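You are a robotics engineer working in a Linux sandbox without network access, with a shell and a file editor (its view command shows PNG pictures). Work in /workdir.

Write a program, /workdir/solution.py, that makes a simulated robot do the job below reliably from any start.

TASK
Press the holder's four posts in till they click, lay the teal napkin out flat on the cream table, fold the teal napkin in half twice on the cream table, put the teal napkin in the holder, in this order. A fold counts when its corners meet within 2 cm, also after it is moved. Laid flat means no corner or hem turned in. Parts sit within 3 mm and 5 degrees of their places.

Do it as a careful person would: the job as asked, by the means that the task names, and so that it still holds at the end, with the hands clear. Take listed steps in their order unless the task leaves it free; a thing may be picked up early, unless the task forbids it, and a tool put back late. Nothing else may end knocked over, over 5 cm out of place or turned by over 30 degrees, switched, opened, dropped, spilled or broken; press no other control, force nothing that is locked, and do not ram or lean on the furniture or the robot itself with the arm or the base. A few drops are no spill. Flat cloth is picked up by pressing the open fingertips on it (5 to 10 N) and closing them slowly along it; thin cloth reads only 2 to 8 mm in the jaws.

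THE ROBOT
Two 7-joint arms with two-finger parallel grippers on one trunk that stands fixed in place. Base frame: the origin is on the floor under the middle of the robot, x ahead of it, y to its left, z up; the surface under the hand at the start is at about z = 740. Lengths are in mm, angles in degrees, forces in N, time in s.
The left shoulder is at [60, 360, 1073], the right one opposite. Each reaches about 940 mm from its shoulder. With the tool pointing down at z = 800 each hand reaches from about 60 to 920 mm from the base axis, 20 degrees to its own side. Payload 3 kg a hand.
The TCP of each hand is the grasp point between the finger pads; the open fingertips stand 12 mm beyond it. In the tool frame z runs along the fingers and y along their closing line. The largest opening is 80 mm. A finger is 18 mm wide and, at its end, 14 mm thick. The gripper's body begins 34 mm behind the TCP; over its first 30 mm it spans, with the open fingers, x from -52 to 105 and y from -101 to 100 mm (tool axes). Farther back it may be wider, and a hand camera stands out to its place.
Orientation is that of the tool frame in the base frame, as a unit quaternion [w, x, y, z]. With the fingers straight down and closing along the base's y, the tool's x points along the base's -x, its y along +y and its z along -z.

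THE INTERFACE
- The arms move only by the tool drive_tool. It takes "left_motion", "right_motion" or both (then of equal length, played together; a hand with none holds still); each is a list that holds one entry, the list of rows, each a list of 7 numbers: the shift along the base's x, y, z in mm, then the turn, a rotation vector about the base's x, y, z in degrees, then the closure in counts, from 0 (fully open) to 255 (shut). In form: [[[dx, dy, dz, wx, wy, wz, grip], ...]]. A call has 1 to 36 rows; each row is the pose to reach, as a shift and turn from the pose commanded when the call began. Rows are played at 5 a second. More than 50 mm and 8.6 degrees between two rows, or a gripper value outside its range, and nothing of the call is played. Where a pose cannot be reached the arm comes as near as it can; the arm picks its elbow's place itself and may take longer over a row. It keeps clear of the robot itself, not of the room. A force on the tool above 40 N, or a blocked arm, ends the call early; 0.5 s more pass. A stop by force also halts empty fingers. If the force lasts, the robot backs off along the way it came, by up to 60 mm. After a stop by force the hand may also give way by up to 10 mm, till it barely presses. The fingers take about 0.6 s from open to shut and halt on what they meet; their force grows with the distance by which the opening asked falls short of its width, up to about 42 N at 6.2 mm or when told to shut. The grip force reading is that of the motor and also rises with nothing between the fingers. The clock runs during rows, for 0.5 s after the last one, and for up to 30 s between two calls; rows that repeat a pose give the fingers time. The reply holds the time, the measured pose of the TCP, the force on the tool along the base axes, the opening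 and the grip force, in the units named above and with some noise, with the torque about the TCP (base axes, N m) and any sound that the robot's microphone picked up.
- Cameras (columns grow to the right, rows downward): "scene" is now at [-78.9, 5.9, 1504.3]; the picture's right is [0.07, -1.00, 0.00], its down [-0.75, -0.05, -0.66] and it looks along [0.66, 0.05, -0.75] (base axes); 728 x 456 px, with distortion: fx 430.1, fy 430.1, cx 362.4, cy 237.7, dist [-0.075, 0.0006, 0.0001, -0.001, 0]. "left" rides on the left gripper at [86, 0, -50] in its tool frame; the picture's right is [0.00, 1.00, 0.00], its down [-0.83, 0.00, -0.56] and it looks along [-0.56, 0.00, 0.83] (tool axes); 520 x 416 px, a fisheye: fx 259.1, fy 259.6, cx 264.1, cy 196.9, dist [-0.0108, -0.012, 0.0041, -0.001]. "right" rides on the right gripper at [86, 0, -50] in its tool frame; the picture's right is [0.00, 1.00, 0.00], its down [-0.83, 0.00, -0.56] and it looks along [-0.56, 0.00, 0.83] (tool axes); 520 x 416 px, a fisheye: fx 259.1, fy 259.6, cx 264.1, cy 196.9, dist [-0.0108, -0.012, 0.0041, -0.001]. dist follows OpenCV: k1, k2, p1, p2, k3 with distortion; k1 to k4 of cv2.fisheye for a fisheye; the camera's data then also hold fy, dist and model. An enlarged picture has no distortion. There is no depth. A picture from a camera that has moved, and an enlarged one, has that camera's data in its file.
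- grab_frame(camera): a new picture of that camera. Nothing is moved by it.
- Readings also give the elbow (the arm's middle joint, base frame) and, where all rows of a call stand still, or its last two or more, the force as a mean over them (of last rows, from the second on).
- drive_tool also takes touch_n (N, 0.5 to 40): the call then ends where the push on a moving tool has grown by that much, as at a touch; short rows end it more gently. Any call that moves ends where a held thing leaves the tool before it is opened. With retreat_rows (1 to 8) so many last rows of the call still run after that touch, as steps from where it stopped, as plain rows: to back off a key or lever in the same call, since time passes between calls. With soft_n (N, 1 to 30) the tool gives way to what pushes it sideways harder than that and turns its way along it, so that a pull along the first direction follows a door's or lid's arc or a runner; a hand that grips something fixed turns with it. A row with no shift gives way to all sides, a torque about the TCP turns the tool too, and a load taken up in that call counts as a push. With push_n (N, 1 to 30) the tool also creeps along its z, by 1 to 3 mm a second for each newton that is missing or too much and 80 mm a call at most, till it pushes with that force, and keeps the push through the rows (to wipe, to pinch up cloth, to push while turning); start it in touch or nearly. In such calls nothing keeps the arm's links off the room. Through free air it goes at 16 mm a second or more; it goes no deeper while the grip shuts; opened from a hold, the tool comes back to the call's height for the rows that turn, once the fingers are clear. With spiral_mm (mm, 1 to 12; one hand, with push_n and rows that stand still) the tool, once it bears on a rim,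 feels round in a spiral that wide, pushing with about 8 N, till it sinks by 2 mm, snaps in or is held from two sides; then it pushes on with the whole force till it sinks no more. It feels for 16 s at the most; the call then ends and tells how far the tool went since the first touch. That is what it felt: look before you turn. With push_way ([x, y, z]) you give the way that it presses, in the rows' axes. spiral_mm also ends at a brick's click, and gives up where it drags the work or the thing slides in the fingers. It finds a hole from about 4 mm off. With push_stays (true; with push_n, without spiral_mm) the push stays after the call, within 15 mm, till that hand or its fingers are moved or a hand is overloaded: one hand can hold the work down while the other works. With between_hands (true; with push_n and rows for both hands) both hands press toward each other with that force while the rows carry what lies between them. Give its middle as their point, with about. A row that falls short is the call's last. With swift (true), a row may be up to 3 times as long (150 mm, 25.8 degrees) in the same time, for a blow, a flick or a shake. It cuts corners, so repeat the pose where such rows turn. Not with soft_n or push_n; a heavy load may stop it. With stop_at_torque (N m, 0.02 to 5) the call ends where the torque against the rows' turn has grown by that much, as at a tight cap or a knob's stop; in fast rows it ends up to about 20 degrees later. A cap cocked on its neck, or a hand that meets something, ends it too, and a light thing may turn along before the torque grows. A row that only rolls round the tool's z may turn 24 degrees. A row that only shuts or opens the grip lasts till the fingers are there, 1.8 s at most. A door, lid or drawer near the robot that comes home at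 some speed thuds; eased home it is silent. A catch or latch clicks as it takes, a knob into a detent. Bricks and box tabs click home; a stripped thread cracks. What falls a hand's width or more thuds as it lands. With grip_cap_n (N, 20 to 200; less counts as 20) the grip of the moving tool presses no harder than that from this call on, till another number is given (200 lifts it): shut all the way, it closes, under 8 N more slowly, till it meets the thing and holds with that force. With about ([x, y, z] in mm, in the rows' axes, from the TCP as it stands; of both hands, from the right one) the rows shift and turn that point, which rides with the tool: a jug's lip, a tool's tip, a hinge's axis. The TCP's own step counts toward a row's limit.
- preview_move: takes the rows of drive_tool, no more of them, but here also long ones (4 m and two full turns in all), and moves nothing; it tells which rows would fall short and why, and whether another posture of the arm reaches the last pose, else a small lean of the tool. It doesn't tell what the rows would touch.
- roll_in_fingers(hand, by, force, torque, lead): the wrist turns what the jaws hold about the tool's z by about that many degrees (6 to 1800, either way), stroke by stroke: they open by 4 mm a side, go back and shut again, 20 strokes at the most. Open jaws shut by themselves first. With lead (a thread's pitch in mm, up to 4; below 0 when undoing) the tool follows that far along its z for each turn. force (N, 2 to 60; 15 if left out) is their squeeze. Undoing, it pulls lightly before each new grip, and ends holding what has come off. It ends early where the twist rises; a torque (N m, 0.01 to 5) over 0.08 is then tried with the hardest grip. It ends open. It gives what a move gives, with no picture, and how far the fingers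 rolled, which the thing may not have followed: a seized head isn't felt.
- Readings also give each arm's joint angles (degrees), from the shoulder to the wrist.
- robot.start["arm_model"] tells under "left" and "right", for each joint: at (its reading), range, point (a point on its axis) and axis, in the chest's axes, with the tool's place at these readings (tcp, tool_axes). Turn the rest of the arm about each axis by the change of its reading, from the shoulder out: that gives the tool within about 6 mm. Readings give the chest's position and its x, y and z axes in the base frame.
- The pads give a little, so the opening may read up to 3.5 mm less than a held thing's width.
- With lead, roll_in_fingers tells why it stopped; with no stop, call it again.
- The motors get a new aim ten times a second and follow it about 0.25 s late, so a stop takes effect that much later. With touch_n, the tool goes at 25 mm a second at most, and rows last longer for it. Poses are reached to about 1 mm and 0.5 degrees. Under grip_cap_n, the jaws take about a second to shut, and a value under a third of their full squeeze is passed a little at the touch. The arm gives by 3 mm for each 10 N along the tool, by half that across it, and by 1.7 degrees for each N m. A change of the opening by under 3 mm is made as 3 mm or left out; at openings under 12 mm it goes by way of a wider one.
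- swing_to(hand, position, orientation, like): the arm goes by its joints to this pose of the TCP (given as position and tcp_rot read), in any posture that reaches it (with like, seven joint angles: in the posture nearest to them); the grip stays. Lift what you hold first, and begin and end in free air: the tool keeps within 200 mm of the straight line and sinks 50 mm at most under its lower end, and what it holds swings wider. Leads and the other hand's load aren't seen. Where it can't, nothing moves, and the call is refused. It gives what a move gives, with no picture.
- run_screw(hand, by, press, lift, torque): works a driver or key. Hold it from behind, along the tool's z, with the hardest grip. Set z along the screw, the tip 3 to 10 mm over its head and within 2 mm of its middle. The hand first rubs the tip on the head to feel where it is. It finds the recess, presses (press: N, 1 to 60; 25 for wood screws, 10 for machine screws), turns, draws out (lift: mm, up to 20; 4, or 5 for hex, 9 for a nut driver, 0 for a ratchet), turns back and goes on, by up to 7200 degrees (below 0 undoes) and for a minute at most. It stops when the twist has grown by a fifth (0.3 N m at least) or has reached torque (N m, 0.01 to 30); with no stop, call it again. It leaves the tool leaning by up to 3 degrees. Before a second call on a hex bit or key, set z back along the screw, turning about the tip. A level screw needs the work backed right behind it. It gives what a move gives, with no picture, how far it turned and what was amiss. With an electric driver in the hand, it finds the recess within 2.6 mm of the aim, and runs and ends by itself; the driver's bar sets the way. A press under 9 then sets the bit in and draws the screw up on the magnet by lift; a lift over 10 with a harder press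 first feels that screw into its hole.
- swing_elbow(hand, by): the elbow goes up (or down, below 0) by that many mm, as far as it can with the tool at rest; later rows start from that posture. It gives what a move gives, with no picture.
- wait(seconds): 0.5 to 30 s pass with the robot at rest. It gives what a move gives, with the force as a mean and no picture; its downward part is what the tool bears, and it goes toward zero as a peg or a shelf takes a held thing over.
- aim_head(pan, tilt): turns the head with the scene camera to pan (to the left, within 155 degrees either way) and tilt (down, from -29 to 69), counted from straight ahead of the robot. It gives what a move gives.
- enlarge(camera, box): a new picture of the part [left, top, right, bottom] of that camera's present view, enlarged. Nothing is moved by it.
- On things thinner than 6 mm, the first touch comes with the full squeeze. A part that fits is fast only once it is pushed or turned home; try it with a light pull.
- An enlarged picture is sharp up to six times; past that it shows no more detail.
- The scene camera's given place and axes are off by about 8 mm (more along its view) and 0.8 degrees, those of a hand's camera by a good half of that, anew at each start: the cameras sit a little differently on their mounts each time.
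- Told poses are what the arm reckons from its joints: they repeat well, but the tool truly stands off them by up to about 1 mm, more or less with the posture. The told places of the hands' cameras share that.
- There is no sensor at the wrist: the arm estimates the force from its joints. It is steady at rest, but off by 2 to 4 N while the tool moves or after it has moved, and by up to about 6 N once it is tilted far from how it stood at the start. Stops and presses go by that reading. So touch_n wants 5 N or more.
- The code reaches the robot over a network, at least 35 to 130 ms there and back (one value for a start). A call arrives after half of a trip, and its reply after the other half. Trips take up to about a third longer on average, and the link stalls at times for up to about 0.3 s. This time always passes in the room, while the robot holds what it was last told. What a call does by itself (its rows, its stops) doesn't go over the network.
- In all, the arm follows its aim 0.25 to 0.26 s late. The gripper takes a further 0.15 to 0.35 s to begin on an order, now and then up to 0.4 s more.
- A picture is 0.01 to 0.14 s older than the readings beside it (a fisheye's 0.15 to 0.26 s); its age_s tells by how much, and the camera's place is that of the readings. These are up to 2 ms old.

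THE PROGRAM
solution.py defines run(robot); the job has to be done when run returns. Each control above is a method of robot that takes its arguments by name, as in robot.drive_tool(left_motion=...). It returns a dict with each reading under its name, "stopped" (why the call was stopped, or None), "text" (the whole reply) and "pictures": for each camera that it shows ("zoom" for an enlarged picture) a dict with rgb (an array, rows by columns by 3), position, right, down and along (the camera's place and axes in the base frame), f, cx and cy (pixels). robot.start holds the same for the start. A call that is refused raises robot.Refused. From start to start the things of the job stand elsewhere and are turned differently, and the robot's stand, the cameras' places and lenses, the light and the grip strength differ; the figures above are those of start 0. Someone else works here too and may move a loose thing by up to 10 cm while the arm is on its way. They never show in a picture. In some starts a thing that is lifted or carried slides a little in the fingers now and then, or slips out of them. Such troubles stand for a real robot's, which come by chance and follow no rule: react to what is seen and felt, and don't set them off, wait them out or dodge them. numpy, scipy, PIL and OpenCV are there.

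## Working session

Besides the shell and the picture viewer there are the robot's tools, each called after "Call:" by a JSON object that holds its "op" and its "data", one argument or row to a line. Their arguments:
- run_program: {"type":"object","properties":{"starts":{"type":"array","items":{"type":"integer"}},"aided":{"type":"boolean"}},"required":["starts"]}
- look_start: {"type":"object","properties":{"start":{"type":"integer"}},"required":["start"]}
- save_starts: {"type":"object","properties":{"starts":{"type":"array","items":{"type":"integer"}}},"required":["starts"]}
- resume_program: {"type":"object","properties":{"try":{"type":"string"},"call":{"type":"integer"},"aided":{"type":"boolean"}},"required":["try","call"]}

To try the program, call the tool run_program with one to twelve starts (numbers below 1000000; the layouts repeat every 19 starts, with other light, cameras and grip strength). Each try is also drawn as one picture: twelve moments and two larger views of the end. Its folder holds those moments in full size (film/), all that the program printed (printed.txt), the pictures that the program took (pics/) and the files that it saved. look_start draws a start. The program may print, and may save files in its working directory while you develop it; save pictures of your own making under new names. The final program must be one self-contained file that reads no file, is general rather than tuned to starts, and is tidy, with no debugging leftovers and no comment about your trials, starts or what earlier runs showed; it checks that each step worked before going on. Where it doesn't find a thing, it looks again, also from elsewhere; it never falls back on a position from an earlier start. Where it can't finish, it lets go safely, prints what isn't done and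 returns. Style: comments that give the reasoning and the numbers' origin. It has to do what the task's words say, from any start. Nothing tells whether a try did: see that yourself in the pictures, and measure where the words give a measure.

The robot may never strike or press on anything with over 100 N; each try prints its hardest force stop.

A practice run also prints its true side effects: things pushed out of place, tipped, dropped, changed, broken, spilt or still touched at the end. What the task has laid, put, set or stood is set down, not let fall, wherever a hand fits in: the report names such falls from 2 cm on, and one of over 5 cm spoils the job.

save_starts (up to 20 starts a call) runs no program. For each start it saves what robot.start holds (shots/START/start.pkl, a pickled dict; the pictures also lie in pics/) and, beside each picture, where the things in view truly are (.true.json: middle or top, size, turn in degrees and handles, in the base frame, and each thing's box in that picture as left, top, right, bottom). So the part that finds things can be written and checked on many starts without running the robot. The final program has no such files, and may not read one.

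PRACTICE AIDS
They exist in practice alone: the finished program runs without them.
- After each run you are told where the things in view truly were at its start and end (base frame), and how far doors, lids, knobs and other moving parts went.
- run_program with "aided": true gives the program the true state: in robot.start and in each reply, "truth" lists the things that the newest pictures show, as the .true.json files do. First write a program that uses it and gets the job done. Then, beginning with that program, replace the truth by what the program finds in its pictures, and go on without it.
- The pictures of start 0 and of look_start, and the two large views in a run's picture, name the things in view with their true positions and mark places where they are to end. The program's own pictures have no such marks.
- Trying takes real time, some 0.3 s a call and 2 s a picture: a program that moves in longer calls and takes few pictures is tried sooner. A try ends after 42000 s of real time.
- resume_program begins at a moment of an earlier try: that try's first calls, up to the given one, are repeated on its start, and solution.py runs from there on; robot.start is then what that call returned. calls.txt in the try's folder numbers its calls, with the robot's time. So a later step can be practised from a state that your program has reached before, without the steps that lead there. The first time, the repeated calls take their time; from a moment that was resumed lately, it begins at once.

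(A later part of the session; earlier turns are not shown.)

```bash
cd /workdir; r=$(ls -t runs | head -1); cat runs/$r/log.txt | sed 's/array//g' | cut -c1-250; tail -5 runs/$r/printed.txt; python3 /tmp/sq2.py 6 1 $r:p
```

```text
    pressed [48.6, 48.6] [0.1, 0.6] [([-0.2,  1.2, 11.5]), ([-2.5, -1.7, 12.2])] [([0., 0., 0.]), ([0., 0., 0.])] [[0, 0], [0, 0], [0, 0], [0, 0]] 756.0
    42 [41.9, 41.9] [0.0, 0.1] [([-0.7,  1.9, 11.6]), ([ 2. , -1.7, 10.6])] [([ 0.3, -0.4, -0.1]), ([ 1. , -0.1,  0. ])] [[5, 1], [-5, 2], [-5, 2], [5, -1]] 756.0
    34 [32.3, 32.3] [1.7, 2.0] [([-1.7, -1. , 10.8]), ([-0.6, -1.6, 13.7])] [([ 0.1, -0.9, -0.1]), ([ 0.1, -0.3,  0.1])] [[10, 3], [-8, 1], [-9, 2], [9, 0]] 756.0
    24 [23.0, 22.7] [1.9, 2.3] [([-1.6, -1.3, 11.7]), ([-0. , -2.1, 12. ])] [([ 0.4, -0.7, -0.1]), ([ 0.8, -0.1,  0. ])] [[14, 1], [-13, 0], [-13, 1], [14, -1]] 756.0
    14 [13.1, 12.8] [2.0, 1.9] [([ 0.2, -3.1, 12.6]), ([-0.6, -0.2, 12.2])] [([ 0.3, -0.9, -0.1]), ([ 1. , -0. , -0.1])] [[21, 2], [-16, 1], [-17, 2], [19, -1]] 757.0
    0 [4.5, 1.9] [8.2, 40.1] [([-1.2, -1. , 10.4]), ([ 0. , -0.1, 10.7])] [([ 0.3, -1. ,  0. ]), ([ 0.7, -0. , -0.1])] [[27, 2], [-18, 1], [-19, 2], [24, 0]] 758.0
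    up [4.5, 1.9] [7.7, 40.4] [([ 0.2, -2.2,  6.2]), ([ 1.3, -1.8,  8.6])] [([ 0.3, -1. ,  0.1]), ([ 0.5,  0.1, -0.1])] [[27, 2], [-18, 1], [-19, 2], [24, 0]] 758.0
    up [4.2, 1.9] [6.6, 39.8] [([ 0.1, -2.5,  2.3]), ([-0.6, -1.5,  5.6])] [([-0.2, -0.5,  0.3]), ([-0.2,  0.2,  0.1])] [[27, 2], [-18, 1], [-19, 2], [24, 0]] 758.0
    up [3.8, 1.9] [5.0, 39.5] [([-0.8, -1.2,  1.9]), ([ 0.6, -1.2,  1.3])] [([-0.3, -0.6,  0.7]), ([-0.7,  0.4,  0.2])] [[27, 3], [-18, 1], [-19, 2], [24, 0]] 758.0
T k8 push 12 jaws 49 rows 10 off 0.0 [2.2, 1.9] shut [[28, 2], [-18, 2], [-19, 2], [25, -1]] [np.float64(1.9), np.float64(1.3)] up [[27, 2], [-19, 1], [-20, 3], [24, -1]]
    pressed [49.3, 49.0] [0.1, 0.1] [([-1.3,  0.3, 12.3]), ([ 3.7,  0.5, 11.3])] [([0., 0., 0.]), ([0., 0., 0.])] [[0, 0], [0, 0], [0, 0], [0, 0]] 756.0
    0 [2.2, 5.1] [41.2, 5.4] [([ 0.4, -1.6,  8.9]), ([ 0.8, -0.4, 11.7])] [([-0.3, -0.7,  0.3]), ([ 0.7, -0. ,  0. ])] [[23, 5], [-27, -1], [-25, 4], [20, 5]] 764.0
    up [2.2, 1.9] [41.2, 40.9] [([ 0.1, -3.2,  5.6]), ([ 1.8, -0. ,  8. ])] [([-0.4, -0.8,  0.3]), ([0.8, 0.1, 0. ])] [[25, 3], [-26, -1], [-25, 4], [22, 1]] 764.0
    up [2.2, 1.9] [41.0, 40.6] [([ 0.7, -3. ,  1.7]), ([ 2.5, -1. ,  7.1])] [([-0.8, -0.7,  0.4]), ([ 0.6,  0.5, -0.3])] [[25, 3], [-27, -1], [-25, 4], [22, 1]] 764.0
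    up [2.2, 1.9] [40.9, 40.7] [([ 1.2, -2.2,  0.8]), ([1.5, 0.8, 5.2])] [([-1.6,  0.1,  1.1]), ([ 0.4,  0.7, -0.2])] [[25, 3], [-27, -1], [-25, 4], [22, 1]] 764.0
T k12 push 12 jaws 49 rows 10 off 0.0 [2.2, 1.9] shut [[25, 3], [-25, -1], [-25, 3], [22, 1]] [np.float64(0.8), np.float64(5.2)] up [[25, 4], [-22, 6], [-22, 12], [22, 1]]
```

View /workdir/v/a.png

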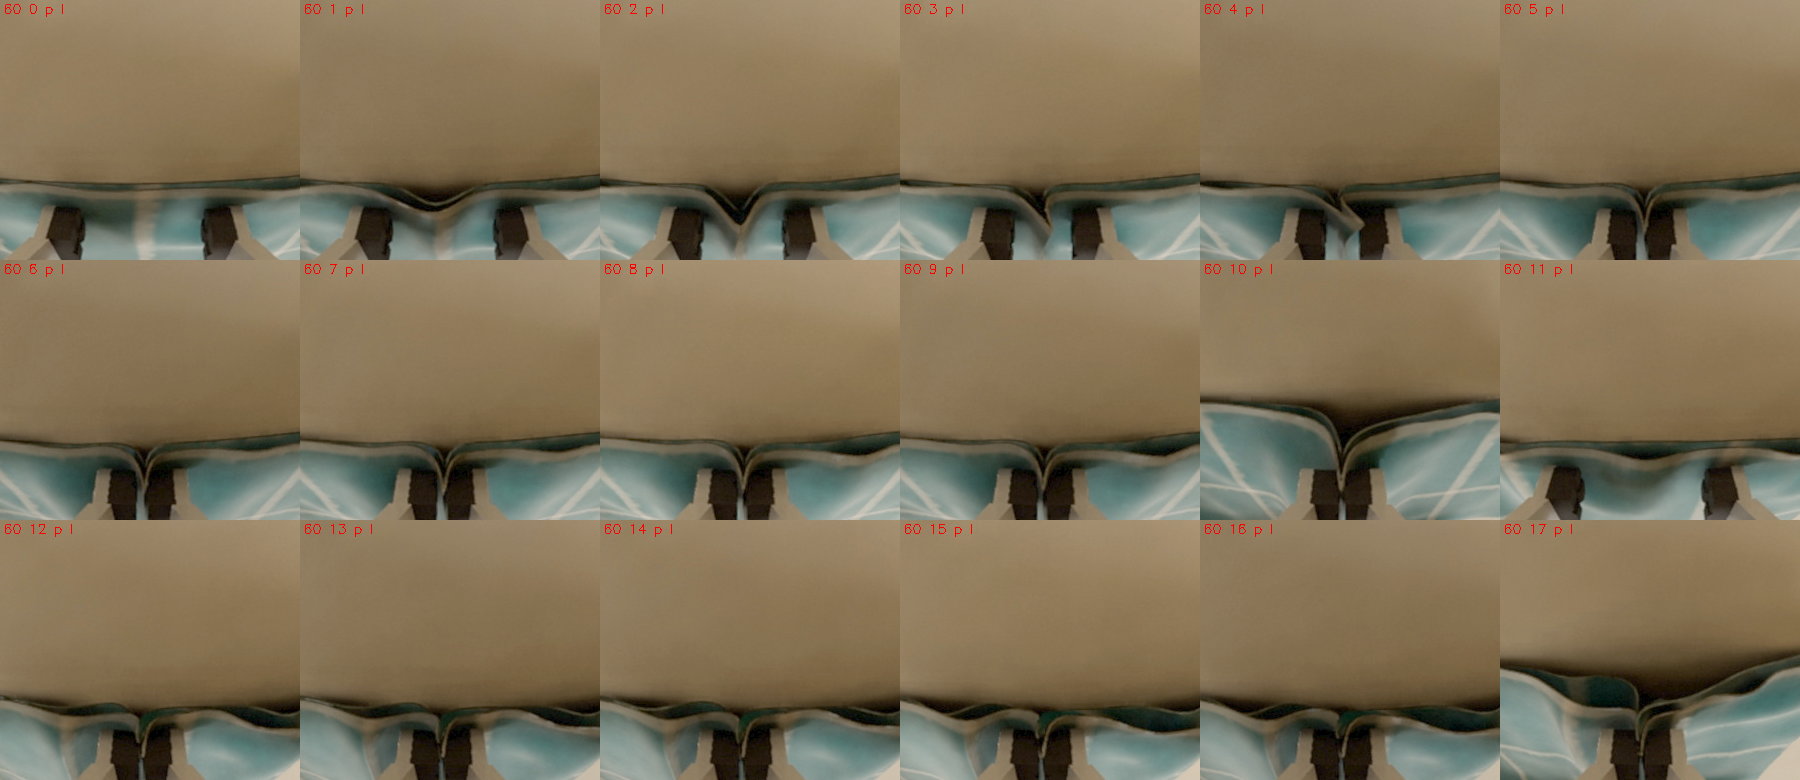

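```bash
cd /workdir; cat >> src/z48.py <<'E'
def squeeze(end,cap=None,rows=6):
    def f(H,rig,jaws,push):
        rig.set_jaws(HANDS,end,rows=rows,rest=1,**(dict(grip_cap_n=cap) if cap else {})); log('   end',end,'cap',cap,[rig.width(h) for h in HANDS],[rig.now[h+'_grasp_force'] for h in HANDS],rig.now['time_s'])
    return f
E
sed -i "s/off {off}',\[rig.width(h) for h in HANDS\],\*out)/off {off}',[rig.width(h) for h in HANDS],[rig.now[h+'_grasp_force'] for h in HANDS],*out)/; s/out.append(\[rig.force(h)\[2\] for h in HANDS\])/pass/" src/z48.py
/tmp/mk.sh 121_start60 z48.py <<'E'
def run(robot):
    room=Room(robot); restore(room); n=Napkin(room)
    ptrial(n,8,12,49,first=True,stages=squeeze(2.5))
    ptrial(n,12,12,49,stages=squeeze(1.3))
    ptrial(n,4,12,49,stages=squeeze(1.9))
    ptrial(n,8,12,49,stages=squeeze(0,20))
E
```

```text
2761 lines
```

Call:
{"op": "resume_program", "data": {
  "try": "121_start60",
  "call": 391,
  "aided": true
}}

```text
start 60: the program ran to its end; ended at 744 s after 53 calls; force stops 0; side effects: none; picture: runs/128_start60/film.png
truly, at the start (base frame, mm): napkin holder middle [489.0, -147.0, 749.0], turned 110.0 degrees; beech post middle [389.0, 413.0, 778.0], turned -105.0 degrees; beech post middle [437.0, 400.0, 778.0], turned -105.0 degrees; beech post middle [486.0, 388.0, 778.0], turned -105.0 degrees; beech post middle [534.0, 375.0, 778.0], turned -105.0 degrees; teal napkin middle [570.0, 210.0, 763.0], its own corners [[502.0, 184.0, 741.0], [620.0, 111.0, 742.0], [523.0, 213.0, 777.0], [482.0, 322.0, 741.0]], 18% lying open; cream table top [620.0, 70.0, 740.0], turned -90.0 degrees; holder top [489.0, -147.0, 758.0], turned 110.0 degrees; drilled block middle [462.0, 394.0, 749.0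], turned -105.0 degrees
truly, at the end (base frame, mm): napkin holder middle [740.0, -284.0, 749.0], turned 85.0 degrees; beech post middle [751.0, -163.0, 779.0], turned -160.0 degrees; beech post middle [619.0, -274.0, 779.0], turned -174.0 degrees; teal napkin middle [661.0, 129.0, 743.0], its own corners [[480.0, 133.0, 741.0], [763.0, 293.0, 742.0], [779.0, 292.0, 741.0], [469.0, 106.0, 745.0]], 48% lying open; cream table top [620.0, 70.0, 740.0], turned -90.0 degrees; drilled block middle [461.0, 395.0, 749.0], turned -104.0 degrees
truly, parts that move: drink can ring pull turns from 0 (shut) to 100 (open) degrees: -0 at the start, -0 to -0 on the way, -0 at the end
```

```bash
cd /workdir; r=$(ls -t runs | head -1); cat runs/$r/log.txt | sed 's/array//g' | cut -c1-250; tail -5 runs/$r/printed.txt; python3 /tmp/sq2.py 4 1.2 $r:p
```

```text
      stop: stopped in row 7 (right hand): the held thing left the tool; the commanded pose is now the measured one {'left': <[611.  183.9 756.3] yaw -58 lean [ 5.1 -8. ]>, 'right': <[689.2  58.8 754.7] yaw 121 lean [-4.2  7.6]>}
   end 2.5 cap None [2.9, 2.6] [10.9, 1.1] 664.0
T k8 push 12 jaws 49 rows 10 off 0.0 [2.6, 2.6] [10.3, 0.3] shut [[29, 5], [-17, 0], [-17, 0], [25, 0]] up [[32, 8], [-17, 0], [-17, 0], [27, 1]]
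   end 1.3 cap None [1.9, 2.2] [41.1, 19.1] 688.4
T k12 push 12 jaws 49 rows 10 off 0.0 [1.9, 2.2] [41.0, 19.7] shut [[15, -6], [-14, -7], [-13, -5], [15, -3]] up [[15, -6], [-12, -12], [-4, -15], [16, -5]]
   end 1.9 cap None [3.2, 2.9] [5.7, 19.7] 711.8
T k4 push 12 jaws 49 rows 10 off 0.0 [3.2, 2.9] [5.0, 19.4] shut [[21, -1], [-4, 2], [-3, 4], [21, -3]] up [[22, 1], [-4, 2], [-3, 4], [25, 1]]
   end 0 cap 20 [2.6, 2.9] [21.7, 21.9] 732.5
T k8 push 12 jaws 49 rows 10 off 0.0 [2.6, 2.9] [21.1, 21.5] shut [[34, 7], [-20, 6], [-9, 4], [22, 1]] up [[32, 8], [-20, 6], [-9, 4], [21, 2]]
```

View /workdir/v/a.png

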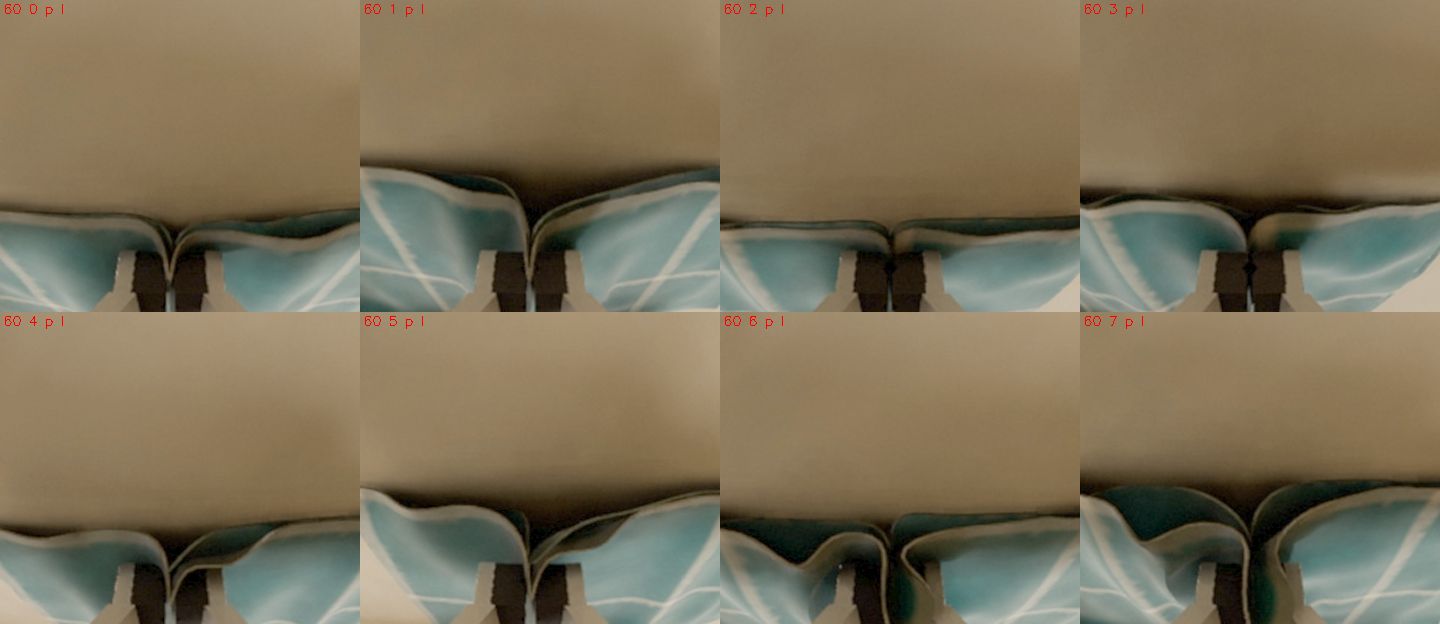

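```bash
cd /workdir; wc -l src/*.py | tail -70; cat src/g_napkin.py
```

```text
    63 src/base0.py
    29 src/build.py
   315 src/c_room.py
   468 src/d_posts.py
    34 src/dev.py
   175 src/e_shape.py
   405 src/f_cloth.py
   523 src/g_napkin.py
    19 src/h_main.py
    13 src/layouts.py
    28 src/sheet.py
    26 src/x1.py
    31 src/x2.py
     8 src/x3.py
    24 src/x4.py
   202 src/x5.py
     0 src/z0.py
    15 src/z1.py
    24 src/z10.py
    17 src/z11.py
     8 src/z12.py
     5 src/z13.py
     3 src/z14.py
    36 src/z15.py
    29 src/z16.py
    10 src/z17.py
     3 src/z18.py
     4 src/z19.py
    93 src/z2.py
    27 src/z20.py
    55 src/z21.py
   110 src/z22.py
    61 src/z23.py
    66 src/z24.py
    73 src/z25.py
    66 src/z26.py
    65 src/z27.py
    18 src/z28.py
    59 src/z29.py
    74 src/z3.py
    76 src/z30.py
    33 src/z31.py
    45 src/z32.py
    72 src/z33.py
    75 src/z34.py
    99 src/z35.py
   111 src/z36.py
    28 src/z37.py
    40 src/z38.py
   122 src/z39.py
    47 src/z4.py
     7 src/z40.py
    15 src/z41.py
    16 src/z42.py
    17 src/z43.py
    12 src/z44.py
    21 src/z45.py
    15 src/z46.py
    67 src/z47.py
    88 src/z48.py
    63 src/z5.py
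    53 src/z6.py
    45 src/z6h.py
    55 src/z7.py
     3 src/z8.py
    19 src/z9.py
    94 src/z99.py
    14 src/zcom.py
    54 src/zdev.py
  5369 total
# ---- Steps 2 to 4: the napkin ----

STRETCHES = (420.0, 380.0, 340.0)   # corners are held about 320 apart along a hem, 450 across the middle
CREASE_FLAP = 27.0      # so much of the folded napkin turns up whole into the jaws; more would buckle
SLANT = -60.0           # the way in which the first fold is laid; both arms still reach round it
TEAL_AREA = (NAPKIN - LINE) ** 2
POINTED = 46.0          # 14 mm behind its tip an open corner is 30 to 39 wide, one that is turned in over 50
WHOLE = 0.71            # a hem turned in leaves its cells under this share; the fingers' ridges take them to 0.75
PASSABLE, ASKEW = 20.0, 50.0
NEAREST_X = 310.0       # the hands fold up no closer to the trunk
LEFTMOST_LANE = 165.0   # farther left the arms come too close as they turn the napkin
LOW_REACH = 810.0       # from the shoulder, with as much lean as keeps the hand's camera off the table
# By what the napkin is held: how far it then trails, how deep it hangs, and (way to go, height) at the end of laying it.
LANDING = ((55, 32), (22, 9), (0, 8))
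LAYS = {"tip": (440.0, 415.0, LANDING), "tips": (345.0, 318.0, LANDING), "hem": (370.0, 336.0, ((70, 50), (0, 30)))}
# A brisk start, as (way gone, height over the hem's touch) row by row. The cloth swings back by some 30 degrees
# in a quarter of its period of 1 s; coming down so, even a creased hem trails and does not tuck under.
FLING = np.array([(0, 10), (145, -10), (243, -118), (320, -200)])
OVERHANG = 70.0         # three times as deep as a tuck; from about 130 on the napkin would slide off the table
# Laying down the strip that hangs doubled, as (way to go, height, lean). Its halves spread like a tent;
# fingers that point back take the front one behind the vertical, so that it trails too.
DOUBLED_LAY = ((245, 200, -40), (245, 170, -40), (140, 110, -25), (55, 36, 0), (22, 16, 0), (0, 16, 0))
# Laying the folded napkin in the holder, as (place from its middle, height, lean). The corners pass over the posts.
LOADING = ((-70, 245, 0), (-80, 176, 0), (25, 112, 0), (65, 45, 0), (80, 20, -8))


class Napkin:
    """Lays the napkin flat, folds it twice and puts it in the holder."""

    def __init__(self, room):
        self.room, self.rig, self.hands = room, room.rig, Hands(room)
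        self.near, self.far = room.table[0] + np.array([-0.5, 0.5]) * TABLE_SIZE[0]
        self.hem_x = max(self.near + 30, 430.0)     # from a near hem that lies here the left hand can lift it high
        self.laid = None    # where the hands last let go, and the way they were going
        self.tried = []     # (hand, place) of the pinches made so far
        self.chance = np.random.default_rng(0)

    @property
    def spot(self):
        """Where the napkin is folded: at 655 mm both wrists are well bent, if the far wall leaves room."""
        x = min(655.0, self.room.table[0] + 35)
        return np.array([x, max(x - 575, self.room.table[1] + 32)])     # the holder needs the room on its right

    def clear_lane(self):
        """Slides the holder to the table's right edge; the work is done between it and the block."""
        room = self.room
        room.slide_holder(np.array([750.0, room.table[1] - TABLE_SIZE[1] / 2 + 142,
                                    90 * round(room.holder[2] / 90)]), 15.0, 8.0)
        room.refind_block()
        right = placed(rectangle(HOLDER_SIDE, HOLDER_SIDE), room.holder)[:, 1].max()
        left = placed(rectangle(*BLOCK_SIZE), room.block)[:, 1].min()
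        room.lane = min(right + 280, max((right + left) / 2, left - 225), LEFTMOST_LANE)
        log("lane", round(self.room.lane), "near", round(self.near), "between", round(right), round(left)); dump_state(room)  # DEV

    def see(self, tag="", level=TABLE_Z + 2):
        """The napkin's outline from the head, which turns if it has to search."""
        room = self.room
        room.park()
        for aim in HEAD_AIMS:
            view, cream = room.look_from(aim), room.cream["scene"]
            rough = Outline(view, cream, room.table, level)
            if rough.found:
                low, high = rough.points.min(0) - 60, rough.points.max(0) + 60
                view = self.rig.enlarge(view, [(x, y, level) for x in (low[0], high[0]) for y in (low[1], high[1])])
                outline = Outline(view, cream, room.table, level)
                if outline.found:
                    keep(room, tag, view); log("SEE", tag, "#%d" % (len(SAVED) - 1), outline.box.round(), round(outline.length), round(outline.width), "fill", round(outline.fill, 3), "cell", outline.cells[[15, 7, 3]].round(2).tolist(), "area", round(outline.area / 1000), "C", sum(t.true for t in outline.tips), told(self.rig), "t", round(self.rig.now["time_s"]))  # DEV
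                    return outline
        raise Trouble("the napkin is not to be seen")

    def sight(self, outline, pinches, poses):
        """Hovers, and returns each hand's view and the shift that it calls for; None if that fails."""
        if not self.hands.hover(pinches, poses):
            log("  hover failed", self.hands.poses())  # DEV
            return None
        views, shifts = {}, {}
        for hand, pinch in pinches.items():
            view, cream = self.room.look(hand), self.room.cream[hand]
            shift, agreement = outline.shift_to(view, cream, pinch.place)
            keep(self.room, "hover", view, hand); log("  shift", hand, shift, round(agreement, 2))  # DEV
            if agreement < 0.3:     # it has been moved; flat cloth in its place scores 0.8 and more, a heap 0.5
                return None
            found = pinch.corner and find_corner(view, cream, pinch.corner[0] + shift, *pinch.corner[1:], 26.0)
            if pinch.corner: log("  end", hand, found and found[0] - pinch.corner[0], found and near_truth(self.rig, found[0], *pinch.corner[1:]))  # DEV
            views[hand], shifts[hand] = view, found[0] - pinch.corner[0] if found else shift
        return views, shifts

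    def lay_way(self, hold, end, ahead, grip):
        """The way that lays the hanging cloth down behind the hands, which stop at `end`.

        Where there is room, they go farther than it is long, which draws it straight.
        """
        (length, hang, last), angle = LAYS[grip], wrap(angle_of(ahead), 180)
        for lead in (140, 110, 80, 55, 30, 10, -15, -30)[0 if hold.gap else 3:]:
            start = end - (length + lead) * ahead
            if start[0] > NEAREST_X and self.hands.passable([hold.poses(start, TOUCH_Z + hang + 35, angle)]):
                break
        first = FLING * [min(1.0, (length + lead - 80) / FLING[-1, 0]), 1] if hold.gap else ((0, 5), (lead + 25, -55))
        marks = [(length + lead - gone, hang + z) for gone, z in ((0, 35), *first)] + list(last)
        return [hold.poses(end - back * ahead, TOUCH_Z + z, angle) for back, z in marks]

    # -- laying it flat --

    def is_pointed(self, place, out, brush=False):
        """Whether a hand sees the corner near that place lie open; if it may, it brushes a blunt one and looks again."""
        room = self.room
        for brushed in (not brush, True):
            stroke = self.hands.stroke(place, out)
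            if stroke is None:
                log("  no stroke", place)  # DEV
                break
            hand, lookout, way = stroke
            room.park([OTHER[hand]])
            room.travel(hand, lookout, rest=1)
            view = room.look(hand)
            found = find_tip(view, room.cream[hand], place, out)
            keep(room, "corner", view, hand); log("  corner", hand, place.astype(int), found and (found[0].astype(int), found[1]), corner_truth(self.rig, view, place))  # DEV
            if found is None:
                break
            way, place = [pose.moved(at(found[0] - place, 0)) for pose in way], found[0]
            if found[1] < POINTED:
                return True
            if brushed or not all(room.clear(hand, pose, 0.0) for pose in way):
                break
            room.travel(hand, way[0].at_height(TRAVEL_Z))
            self.hands.brush(hand, way)
        return False

    def trailed(self, place):
        """How far behind the hands a place lay when they last let go."""
        return 0.0 if self.laid is None else (self.laid[0] - place) @ self.laid[1]

    def slide(self, outline, *legs):
        """Slides the lying napkin through each leg's stops (x, y, angle of the hands); returns its outline then, or None."""
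        hands, ways = self.hands, [self.hands.glide_way(leg) for leg in legs]
        self.room.park()
        if not (all(ways) and hands.passable(sum(ways, [])) and self.rig.can_follow(hands.approach(ways[0][0]) + sum(ways, []))):
            log("  no glide", legs, [bool(w) for w in ways])  # DEV
            return None
        if self.sight(outline, {hand: Pinch(pose.p[:2], pose.yaw, GLIDE_JAWS) for hand, pose in ways[0][0].items()}, ways[0][0]):
            self.laid = None
            for way in ways:
                hands.glide(way)
            return self.see("slid")
        return None

    def scrape(self, outline):
        """Hangs the near hem over the table's edge and draws it back, which opens whatever is tucked under there.

        The fingers stand near the hem that leads, for cloth pleats if more than about 130 mm of it is pushed.
        """
        (right, _), (far_right, _), (far_left, _), (left, _) = outline.corners()
        hem, angle = (left.place + right.place) / 2, wrap(angle_of(left.place - right.place) - 90)
        depth, lane = dist(hem, (far_left.place + far_right.place) / 2) - 100, self.room.lane
        log(" scrape")  # DEV
        return self.slide(outline, [(*(hem + 125 * heading(angle)), angle), (self.near - OVERHANG + 125, lane, 0)],
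                          [(self.near - OVERHANG + depth, lane, 0), (self.hem_x + depth, lane, 0)])

    def turn(self, outline, way):
        """Turns the napkin by a quarter, with the fingers on a diagonal, which keeps it square."""
        start, x, y = wrap(outline.box[2], 90) - 45 * way, self.hem_x + NAPKIN / 2, self.room.lane - 10
        log(" turn", way)  # DEV
        return self.slide(outline, [(*outline.box[:2], start), (x, y, 0), (x, y, 45 * way)])

    def mend(self, outline, doubtful):
        """Opens those of its four corners that are doubtful, with their hems; returns the outline, or None if that fails."""
        def is_sound(k, brush=False):
            tip, out = outline.corners()[k]
            log("  quarter", k, round(outline.quarter_share(tip.place, out), 2))  # DEV
            return outline.quarter_share(tip.place, out) > WHOLE and self.is_pointed(tip.place, out, brush)

        flawed = [doubt and not is_sound(k) for k, doubt in enumerate(doubtful)]
        while outline and any(flawed):
            if flawed[0] or flawed[3]:
                # The brush is for what is turned in on top; it comes second, as it would set the crease of a tuck.
                outline = self.scrape(outline)
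                if outline and not all(is_sound(k, True) for k in (0, 3) if flawed[k]):
                    return None
                flawed[0] = flawed[3] = False
            else:
                way = 1 if flawed[2] else -1
                outline, flawed = self.turn(outline, way), list(np.roll(flawed, way))
        return outline and self.see("mended")

    def lay_flat(self):
        """Takes the napkin up and lays it down till it lies flat, and returns its outline."""
        grip = None
        for _ in range(40):
            outline = self.see("s0")
            nearly = grip == "hem" or outline.cells[15] > 0.78 and outline.area > 0.96 * TEAL_AREA
            if outline.area > 0.78 * TEAL_AREA and outline.fill > 0.85:
                # Corners that were held by their tips are left ridged; the next hold, by a hem, sees to those.
                mended = self.mend(outline, [nearly or self.trailed(tip.place) > 190 for tip, _ in outline.corners()])
                outline = mended or self.see("s0b")
                if nearly and mended and outline.cells[15] > WHOLE and outline.area > 0.95 * TEAL_AREA:
                    log('FLAT')  # DEV
                    return outline
            for _, grip, pinches, way in self.moves(outline):
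                if self.spread(outline, grip, pinches, way):
                    break
            else:
                raise Trouble("no part of the napkin can be reached")
        raise Trouble("the napkin would not lie flat")

    def tip_worth(self, tip):
        """How likely a tip is one of the napkin's corners; they hang lowest, so they trail when it is laid down."""
        return ((3.0 if tip.true else np.interp(tip.opening, (60, 100, 140), (1.6, 1.0, 0.2)))
                + np.interp(self.trailed(tip.place), (70, 220), (0, 2)))

    def pair_worth(self, outline, a, b):
        """How likely two tips are the ends of one hem; from those the napkin hangs flat."""
        span, line = dist(a.place, b.place), unit(b.place - a.place)
        worth = self.tip_worth(a) + self.tip_worth(b) + np.interp(span, (150, 340, 390, 430), (0, 1.5, 1.5, -3))
        # Between opposite corners the outline is much longer than a hem.
        worth += np.interp(abs(wrap(a.along - b.along, outline.girth)), (400, 480), (0, -5))
        # A true corner's hems run off at 135 degrees to its way out.
        return worth + sum(np.interp(tip.out @ way, (-0.96, -0.86, -0.5, -0.2), (-2, 1.5, 1.5, 0))
                           for tip, way in ((a, line), (b, -line)) if tip.true)

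    def tip_pinch(self, tip):
        """A corner buckles best along a hem. A blunt tip may be a corner that is turned in; the pinch keeps behind that."""
        depth = 38 if tip.true else np.interp(tip.opening, (100, 115), (38, 48))
< truncated lines 294-319 >
...making again and again
            repeats = sum(hand in move[2] and dist(place, move[2][hand].place) < 12 for hand, place in self.tried[-12:])
            return repeats - move[0] - 0.6 * self.chance.random()

        return sorted(moves, key=rank)

    def spread(self, outline, grip, pinches, way):
        """Takes the napkin up by those pinches, draws it taut and lays it down; False if no way is found."""
        hands, lane, high = self.hands, self.room.lane, TOUCH_Z + LAYS[grip][1] + 35
        # A single tip is drawn aslant, so that it and the corner that trails each come to lie on one hand's side.
        ahead, middle = heading(130) if grip == "tip" else way * heading(0), np.array([600.0, lane])

        def end(hold):
            if way < 0:
                return np.array([self.hem_x + 20 * (grip != "hem"), lane + 160 * (grip == "tip")])
            reach = SHOULDER["right"][0] + math.sqrt(LOW_REACH ** 2 - (lane - hold.gap / 2 - SHOULDER["right"][1]) ** 2)
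            return np.array([min(reach, max(815, self.near + 400), self.far - 125), lane])

        def lift(hold):
            return hold.lift_way(middle, high)

        def lay(hold, gap=0.0):
            hold.gap = hold.gap and max(hold.gap, gap)
            return [hold.poses(middle, high)] + self.lay_way(hold, end(hold), ahead, grip)

        poses = hands.plan(pinches, lambda hold: lift(hold) + lay(hold, STRETCHES[-1] if grip == "tips" else 295))
        if poses is None:
            return False
        log(" move", grip, way, {h: p.place.astype(int) for h, p in pinches.items()})  # DEV
        self.tried += [(hand, pinch.place) for hand, pinch in pinches.items()]
        sights = self.sight(outline, pinches, poses)
        if sights is None:
            return True
        poses = shifted(poses, sights[1])
        hands.pinch(poses)
        for hand, pose in poses.items():
            deeper = pose.moved(at(12 * unit(outline.middle - pose.p[:2]), 0))
            if not hands.holds(hand) and pinches[hand].free and self.room.clear(hand, deeper, 56.0):
                hands.pinch({hand: deeper}, 56.0)
        if all(map(hands.holds, poses)) and hands.carry(lift(Hold(hands.poses())), 200):
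            hands.untwist()
            if grip == "tips":
                hands.draw_taut(next((gap for gap in STRETCHES if hands.passable(lay(Hold(hands.poses()), gap))), 320), 8.0)
            else:
                hands.draw_taut(Hold(hands.poses()).gap + 40, 3.0)
            log("  hang", round(Hold(hands.poses()).gap), [self.rig.width(h) for h in poses])  # DEV
            self.laid, down = (end(Hold(hands.poses())), ahead), lay(Hold(hands.poses()))
            if grip == "tip":
                hands.carry(down[1:2], 150, rest=4) and hands.carry(down[2:], 150)
            elif hands.carry(down[1:2], 150) and hands.fling(down[2:6]) and hands.carry(down[6:], 150) and grip == "hem":
                hands.iron_out()
                return True
        hands.let_go()
        return True

    # -- folding --

    def take(self, poses, patch=None):
        """Pinches, and lets go again unless all hold and the left hand sees that patch of table bared of every layer."""
        hands = self.hands
        held = hands.pinch(poses)
        probe(hands, "held")  # DEV
        if held and patch is not None:
            left_behind = teal_in(self.room.look("left"), self.room.cream["left"], patch).mean()
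            log("  left behind", round(left_behind, 2))  # DEV
            held = left_behind < 1.3
        if not held:
            hands.shift(-18 * UP, speed=40)
            hands.let_go()
        return held

    def take_hem(self, outline, route):
        """Takes up the near hem by its corners, if a route then leads on; True if both hands hold."""
        out, reach = outline.side(180)
        along = {hand: SIDE[hand] * left_of(out) for hand in HANDS}
        pinches = {hand: hem_pinch(outline.box[:2] + reach * out - NAPKIN / 2 * along[hand], -out, along[hand]) for hand in HANDS}
        poses = self.hands.plan(pinches, route)
        sights = poses and self.sight(outline, pinches, poses)
        if not sights: log("  no edge", poses, {h: self.hands.stances(h, p) for h, p in pinches.items()})  # DEV
        return sights and self.take(shifted(poses, sights[1]))

    def take_across(self, outline, ahead, behind, route, **options):
        """Takes up all layers along the line that has so much of the cloth behind it; True if both hands hold."""
        line, length = left_of(ahead), min(2 * behind, 2 * outline.side(angle_of(ahead))[1])
        rim = outline.box[:2] + outline.side(angle_of(line))[1] * line + (behind - length / 2) * ahead
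        pinches = crease_pinches(rim, ahead, **options)
        poses = self.hands.plan(pinches, route)
        sights = poses and self.sight(outline, pinches, poses)
        if not sights:
            log("  no middle", poses)  # DEV
            return False
        views, shifts = sights

        def edge(hand, guess, inward):
            return find_edge(views[hand], self.room.cream[hand], guess, inward)

        across = edge("left", rim - (behind - length / 2) * ahead, -line)
        across = (shifts["left"] @ line if across is None else -across) * line
        for hand, depth in (("left", 45), ("right", 140)):
            rear, front = (edge(hand, rim - depth * line + s * ahead, way * ahead) for s, way in ((-behind, 1), (length - behind, -1)))
            if rear is None or front is None:
                along = shifts[hand] @ ahead
            elif length > 1.5 * behind:     # the two ends' errors cancel
                along = (rear - front) / 2
            else:                           # the crease may stand up, so it only sets bounds
                along = np.clip(rear, *(length - behind - front + np.array([-8, 10])))
            shifts[hand] = across + along * ahead
            log("  ends", hand, rear, front, round(length), along)  # DEV
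        C = corners(self.rig); log("  middle", C is not None and ((C[:, :2] - rim - shifts["left"]) @ np.array([ahead, line]).T).round().astype(int).tolist())  # DEV
        return self.take(shifted(poses, shifts), level_grid(rim + across, -line, ahead, (4, 16), (-8, 8)))

    def arc(self, hold, hem, ahead, foot):
        """The last quarter of a fold, up to 30 mm over the lower half, which lies `ahead` of its hem.

        The fingertips end `foot` short of that hem, and keep inside the circle that would draw the cloth taut.
        """
        marks = [[NAPKIN / 2, 4] + (NAPKIN / 2 - foot - slack) * heading(turn)
                 for turn, slack in ((102, 26), (119, 26), (135, 22), (151, 12), (164, 10))] + [(foot + 1, 30)]
        return [hold.poses(hem + s * ahead, TOUCH_Z + z, wrap(angle_of(ahead), 180)) for s, z in marks]

    def fold_over(self, way, hem, ahead, foot):
        """Goes that way and on along the arc; True if the hands still hold at its end.

        The hands' cameras see where the lower half's corners have come to lie, and the arc is set by that.
        """
        hands, hold = self.hands, Hold(self.hands.poses())
        for part, speed in ((slice(0, 3), 140), (slice(3, 4), 100), (slice(4, 5), 70)):
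            if not hands.carry(way + self.arc(hold, hem, ahead, foot)[part], speed, rest=2):
                return False
            way, line, middles = [], left_of(ahead), {}
            for hand in HANDS:
                view, out = self.room.look(hand), SIDE[hand] * line
                found = find_corner(view, self.room.cream[hand], hem + NAPKIN / 2 * out, ahead, -out, 50.0)
                keep(self.room, "arc", view, hand); log("  lying", hand, found and ((found[0] - NAPKIN / 2 * out - hem) @ np.array([ahead, line]).T, near_truth(self.rig, found[0], ahead, -out)))  # DEV
                if found is not None:
                    middles[hand] = found[0] - NAPKIN / 2 * out
            if len(middles) == 2:
                # The ends are a side apart along the line, so what they differ by square to it is the hem's turn.
                ahead = unit(ahead - line * ((middles["left"] - middles["right"]) @ ahead) / NAPKIN)
            hem = np.mean(list(middles.values()), 0) if middles else hem
        return hands.carry(self.arc(hold, hem, ahead, foot)[5:], 70)

    def fold_first(self, outline):
        """Lifts the napkin by its near hem, lays its lower half down aslant, and comes back over that.

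        Aslant, because the hands can't stand behind each other as close as the second fold would need.
        """
        hands, ahead, foot = self.hands, heading(SLANT), HEM_INSET + 3
        hem, hang = self.spot - NAPKIN / 4 * ahead, LAYS["hem"][1]

        def lead(hold):
            return next((s for s in (-140, -120, -100) if hold.poses(hem + s * ahead, TOUCH_Z + hang + 35, SLANT)), -80)

        def run_up(hold):   # more than half is laid down; rolling that back keeps the upper half taut
            marks = [*FLING[:3] + [lead(hold), hang], (NAPKIN / 2 + 38, NAPKIN / 2 - 62)]
            return [hold.poses(hem + s * ahead, TOUCH_Z + z, SLANT) for s, z in marks]

        def lift(hold):
            return hold.lift_way(hem + lead(hold) * ahead, TOUCH_Z + hang + 35, SLANT)

        def route(hold):    # the cameras have to be on the side of the lower hem
            return max(map(abs, hold.yaws.values())) < 45 and lift(hold) + run_up(hold) + self.arc(hold, hem, ahead, foot)

        if self.take_hem(outline, route):
            if hands.carry(lift(Hold(hands.poses())), 180):
                hands.untwist()
                hands.draw_taut(Hold(hands.poses()).gap + 40, 3.0)
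                probe(hands, "hang")  # DEV
                way = run_up(Hold(hands.poses()))
                if hands.fling(way[:3]) and self.fold_over(way[3:], hem, ahead, foot):
                    return hands.iron_out()
            hands.let_go()

    def fold_second(self, outline):
        """Lifts the strip by its middle, so that it hangs doubled, and lays it down.

        An end of two layers could only be taken by a deep loop, which would leave its corners creased.
        """
        hands, ahead = self.hands, outline.side(0)[0]

        def lay(hold):
            return [hold.poses(self.spot - back * ahead, TOUCH_Z + z, angle_of(ahead), lean) for back, z, lean in DOUBLED_LAY]

        def lift(hold):
            return hold.lift_way(self.spot - 100 * ahead, TOUCH_Z + DOUBLED_LAY[0][1], angle_of(ahead))

        if self.take_across(outline, ahead, NAPKIN / 2, lambda hold: lift(hold) + lay(hold), push=LAYERS_PUSH):
            hold = Hold(hands.poses())
            if hands.carry(lift(hold) + lay(hold)[:1], 120, rest=4):
                probe(hands, "hang")  # DEV
                hands.carry(lay(hold)[1:], 90)
                probe(hands, "down")  # DEV
            hands.let_go()

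    def strip_misfit(self, outline):
        """About how far the corners are from meeting: each half sticks out by half of it."""
        return max(abs(outline.length - 367), 2 * abs(outline.width - 180), 400 * (0.945 - outline.fill))

    def square_misfit(self, outline):
        return max(2 * abs(outline.length - 192), abs(outline.width - 180), 400 * (0.945 - outline.fill))

    # -- into the holder --

    def fetch_holder(self, outline):
        """Slides the holder alongside the folded napkin, 25 mm to its right and so far back that the left hand reaches it."""
        room, (ahead, _) = self.room, outline.side(SLANT + 90)
        place = outline.box[:2] - (NAPKIN / 4 + 25 + HOLDER_SIDE / 2) * left_of(ahead) - 170 * ahead
        room.slide_holder(np.r_[place, room.holder[2] + wrap(angle_of(ahead) - room.holder[2], 90)], 12.0, 8.0)

    def load(self, outline):
        """Takes the folded napkin by its second crease, and lays it down between the posts.

        The crease springs up a little, so one finger can push it upright against the other, which pins the layers.
        """
        hands, holder, (out, _) = self.hands, self.room.holder, outline.side(SLANT + 90)
        angle = SLANT + 90 + wrap(holder[2] - SLANT, 90)

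        def lay(hold):
            return [hold.poses(holder[:2] + s * heading(angle), HOLDER_Z + TIP + z, angle, lean) for s, z, lean in LOADING]

        def lift(hold):
            return [hold.poses(hold.middle - 90 * out, HOLDER_Z + TIP + LOADING[0][1], hold.angle)]

        if self.take_across(outline, out, NAPKIN / 2 - CREASE_FLAP + LAYERS_JAWS / 2, lambda hold: lift(hold) + lay(hold),
                            sweep=-LAYERS_JAWS / 2 * out, step=4 * LAYER, push=5.0):
            hold = Hold(hands.poses())
            if hands.carry(lift(hold) + lay(hold)[:1], 130, rest=4):
                probe(hands, "hang")  # DEV
                hands.fling(lay(hold)[1:4]) and hands.carry(lay(hold)[4:], 70)
            probe(hands, "down")  # DEV
            hands.let_go()

    def is_loaded(self, outline):
        own = own_places(outline.points, self.room.holder)
        return np.abs(own).max() < 125 and outline.length < 205 and outline.width > 145 and outline.fill > 0.88

    def halve(self, outline, fold, misfit):
        """Makes a fold and checks it; returns the folded napkin's outline, or None if it has come out wrong."""
        area = outline.area
        for _ in range(3):
            fold(outline)
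            probe(self.hands, "after")  # DEV
            outline = self.see(fold.__name__)
            gaps(self.rig, fold.__name__, heading(SLANT + 90)); top_view(self, outline, fold.__name__)  # DEV
            if outline.area < 0.92 * area:     # else it has not been got hold of
                break
        log(" misfit", round(misfit(outline)))  # DEV
        return outline if misfit(outline) < PASSABLE else None

    def put_in_holder(self, outline):
        """True once the folded napkin is seen to lie between the posts."""
        for _ in range(3):
            self.fetch_holder(outline)
            outline = self.see("fetched")
            if self.square_misfit(outline) > ASKEW:
                break
            self.load(outline)
            probe(self.hands, "after")  # DEV
            outline = self.see("loaded", HOLDER_Z + 6)
            gaps(self.rig, "loaded", heading(0)); top_view(self, outline, "loaded")  # DEV
            if self.is_loaded(outline):
                return True
        return False

    def run(self):
        """Where a step has failed its check, it all begins again with laying the napkin flat."""
        for _ in range(5):
            self.clear_lane()
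            outline = self.halve(self.lay_flat(), self.fold_first, self.strip_misfit)
            outline = outline and self.halve(outline, self.fold_second, self.square_misfit)
            if outline and self.put_in_holder(outline):
                return
            outline = self.see()
            if self.room.level_at(outline.middle) > TABLE_Z:
                self.hands.heap_aside(outline, [])
        raise Trouble("the napkin is not folded and in the holder")
```

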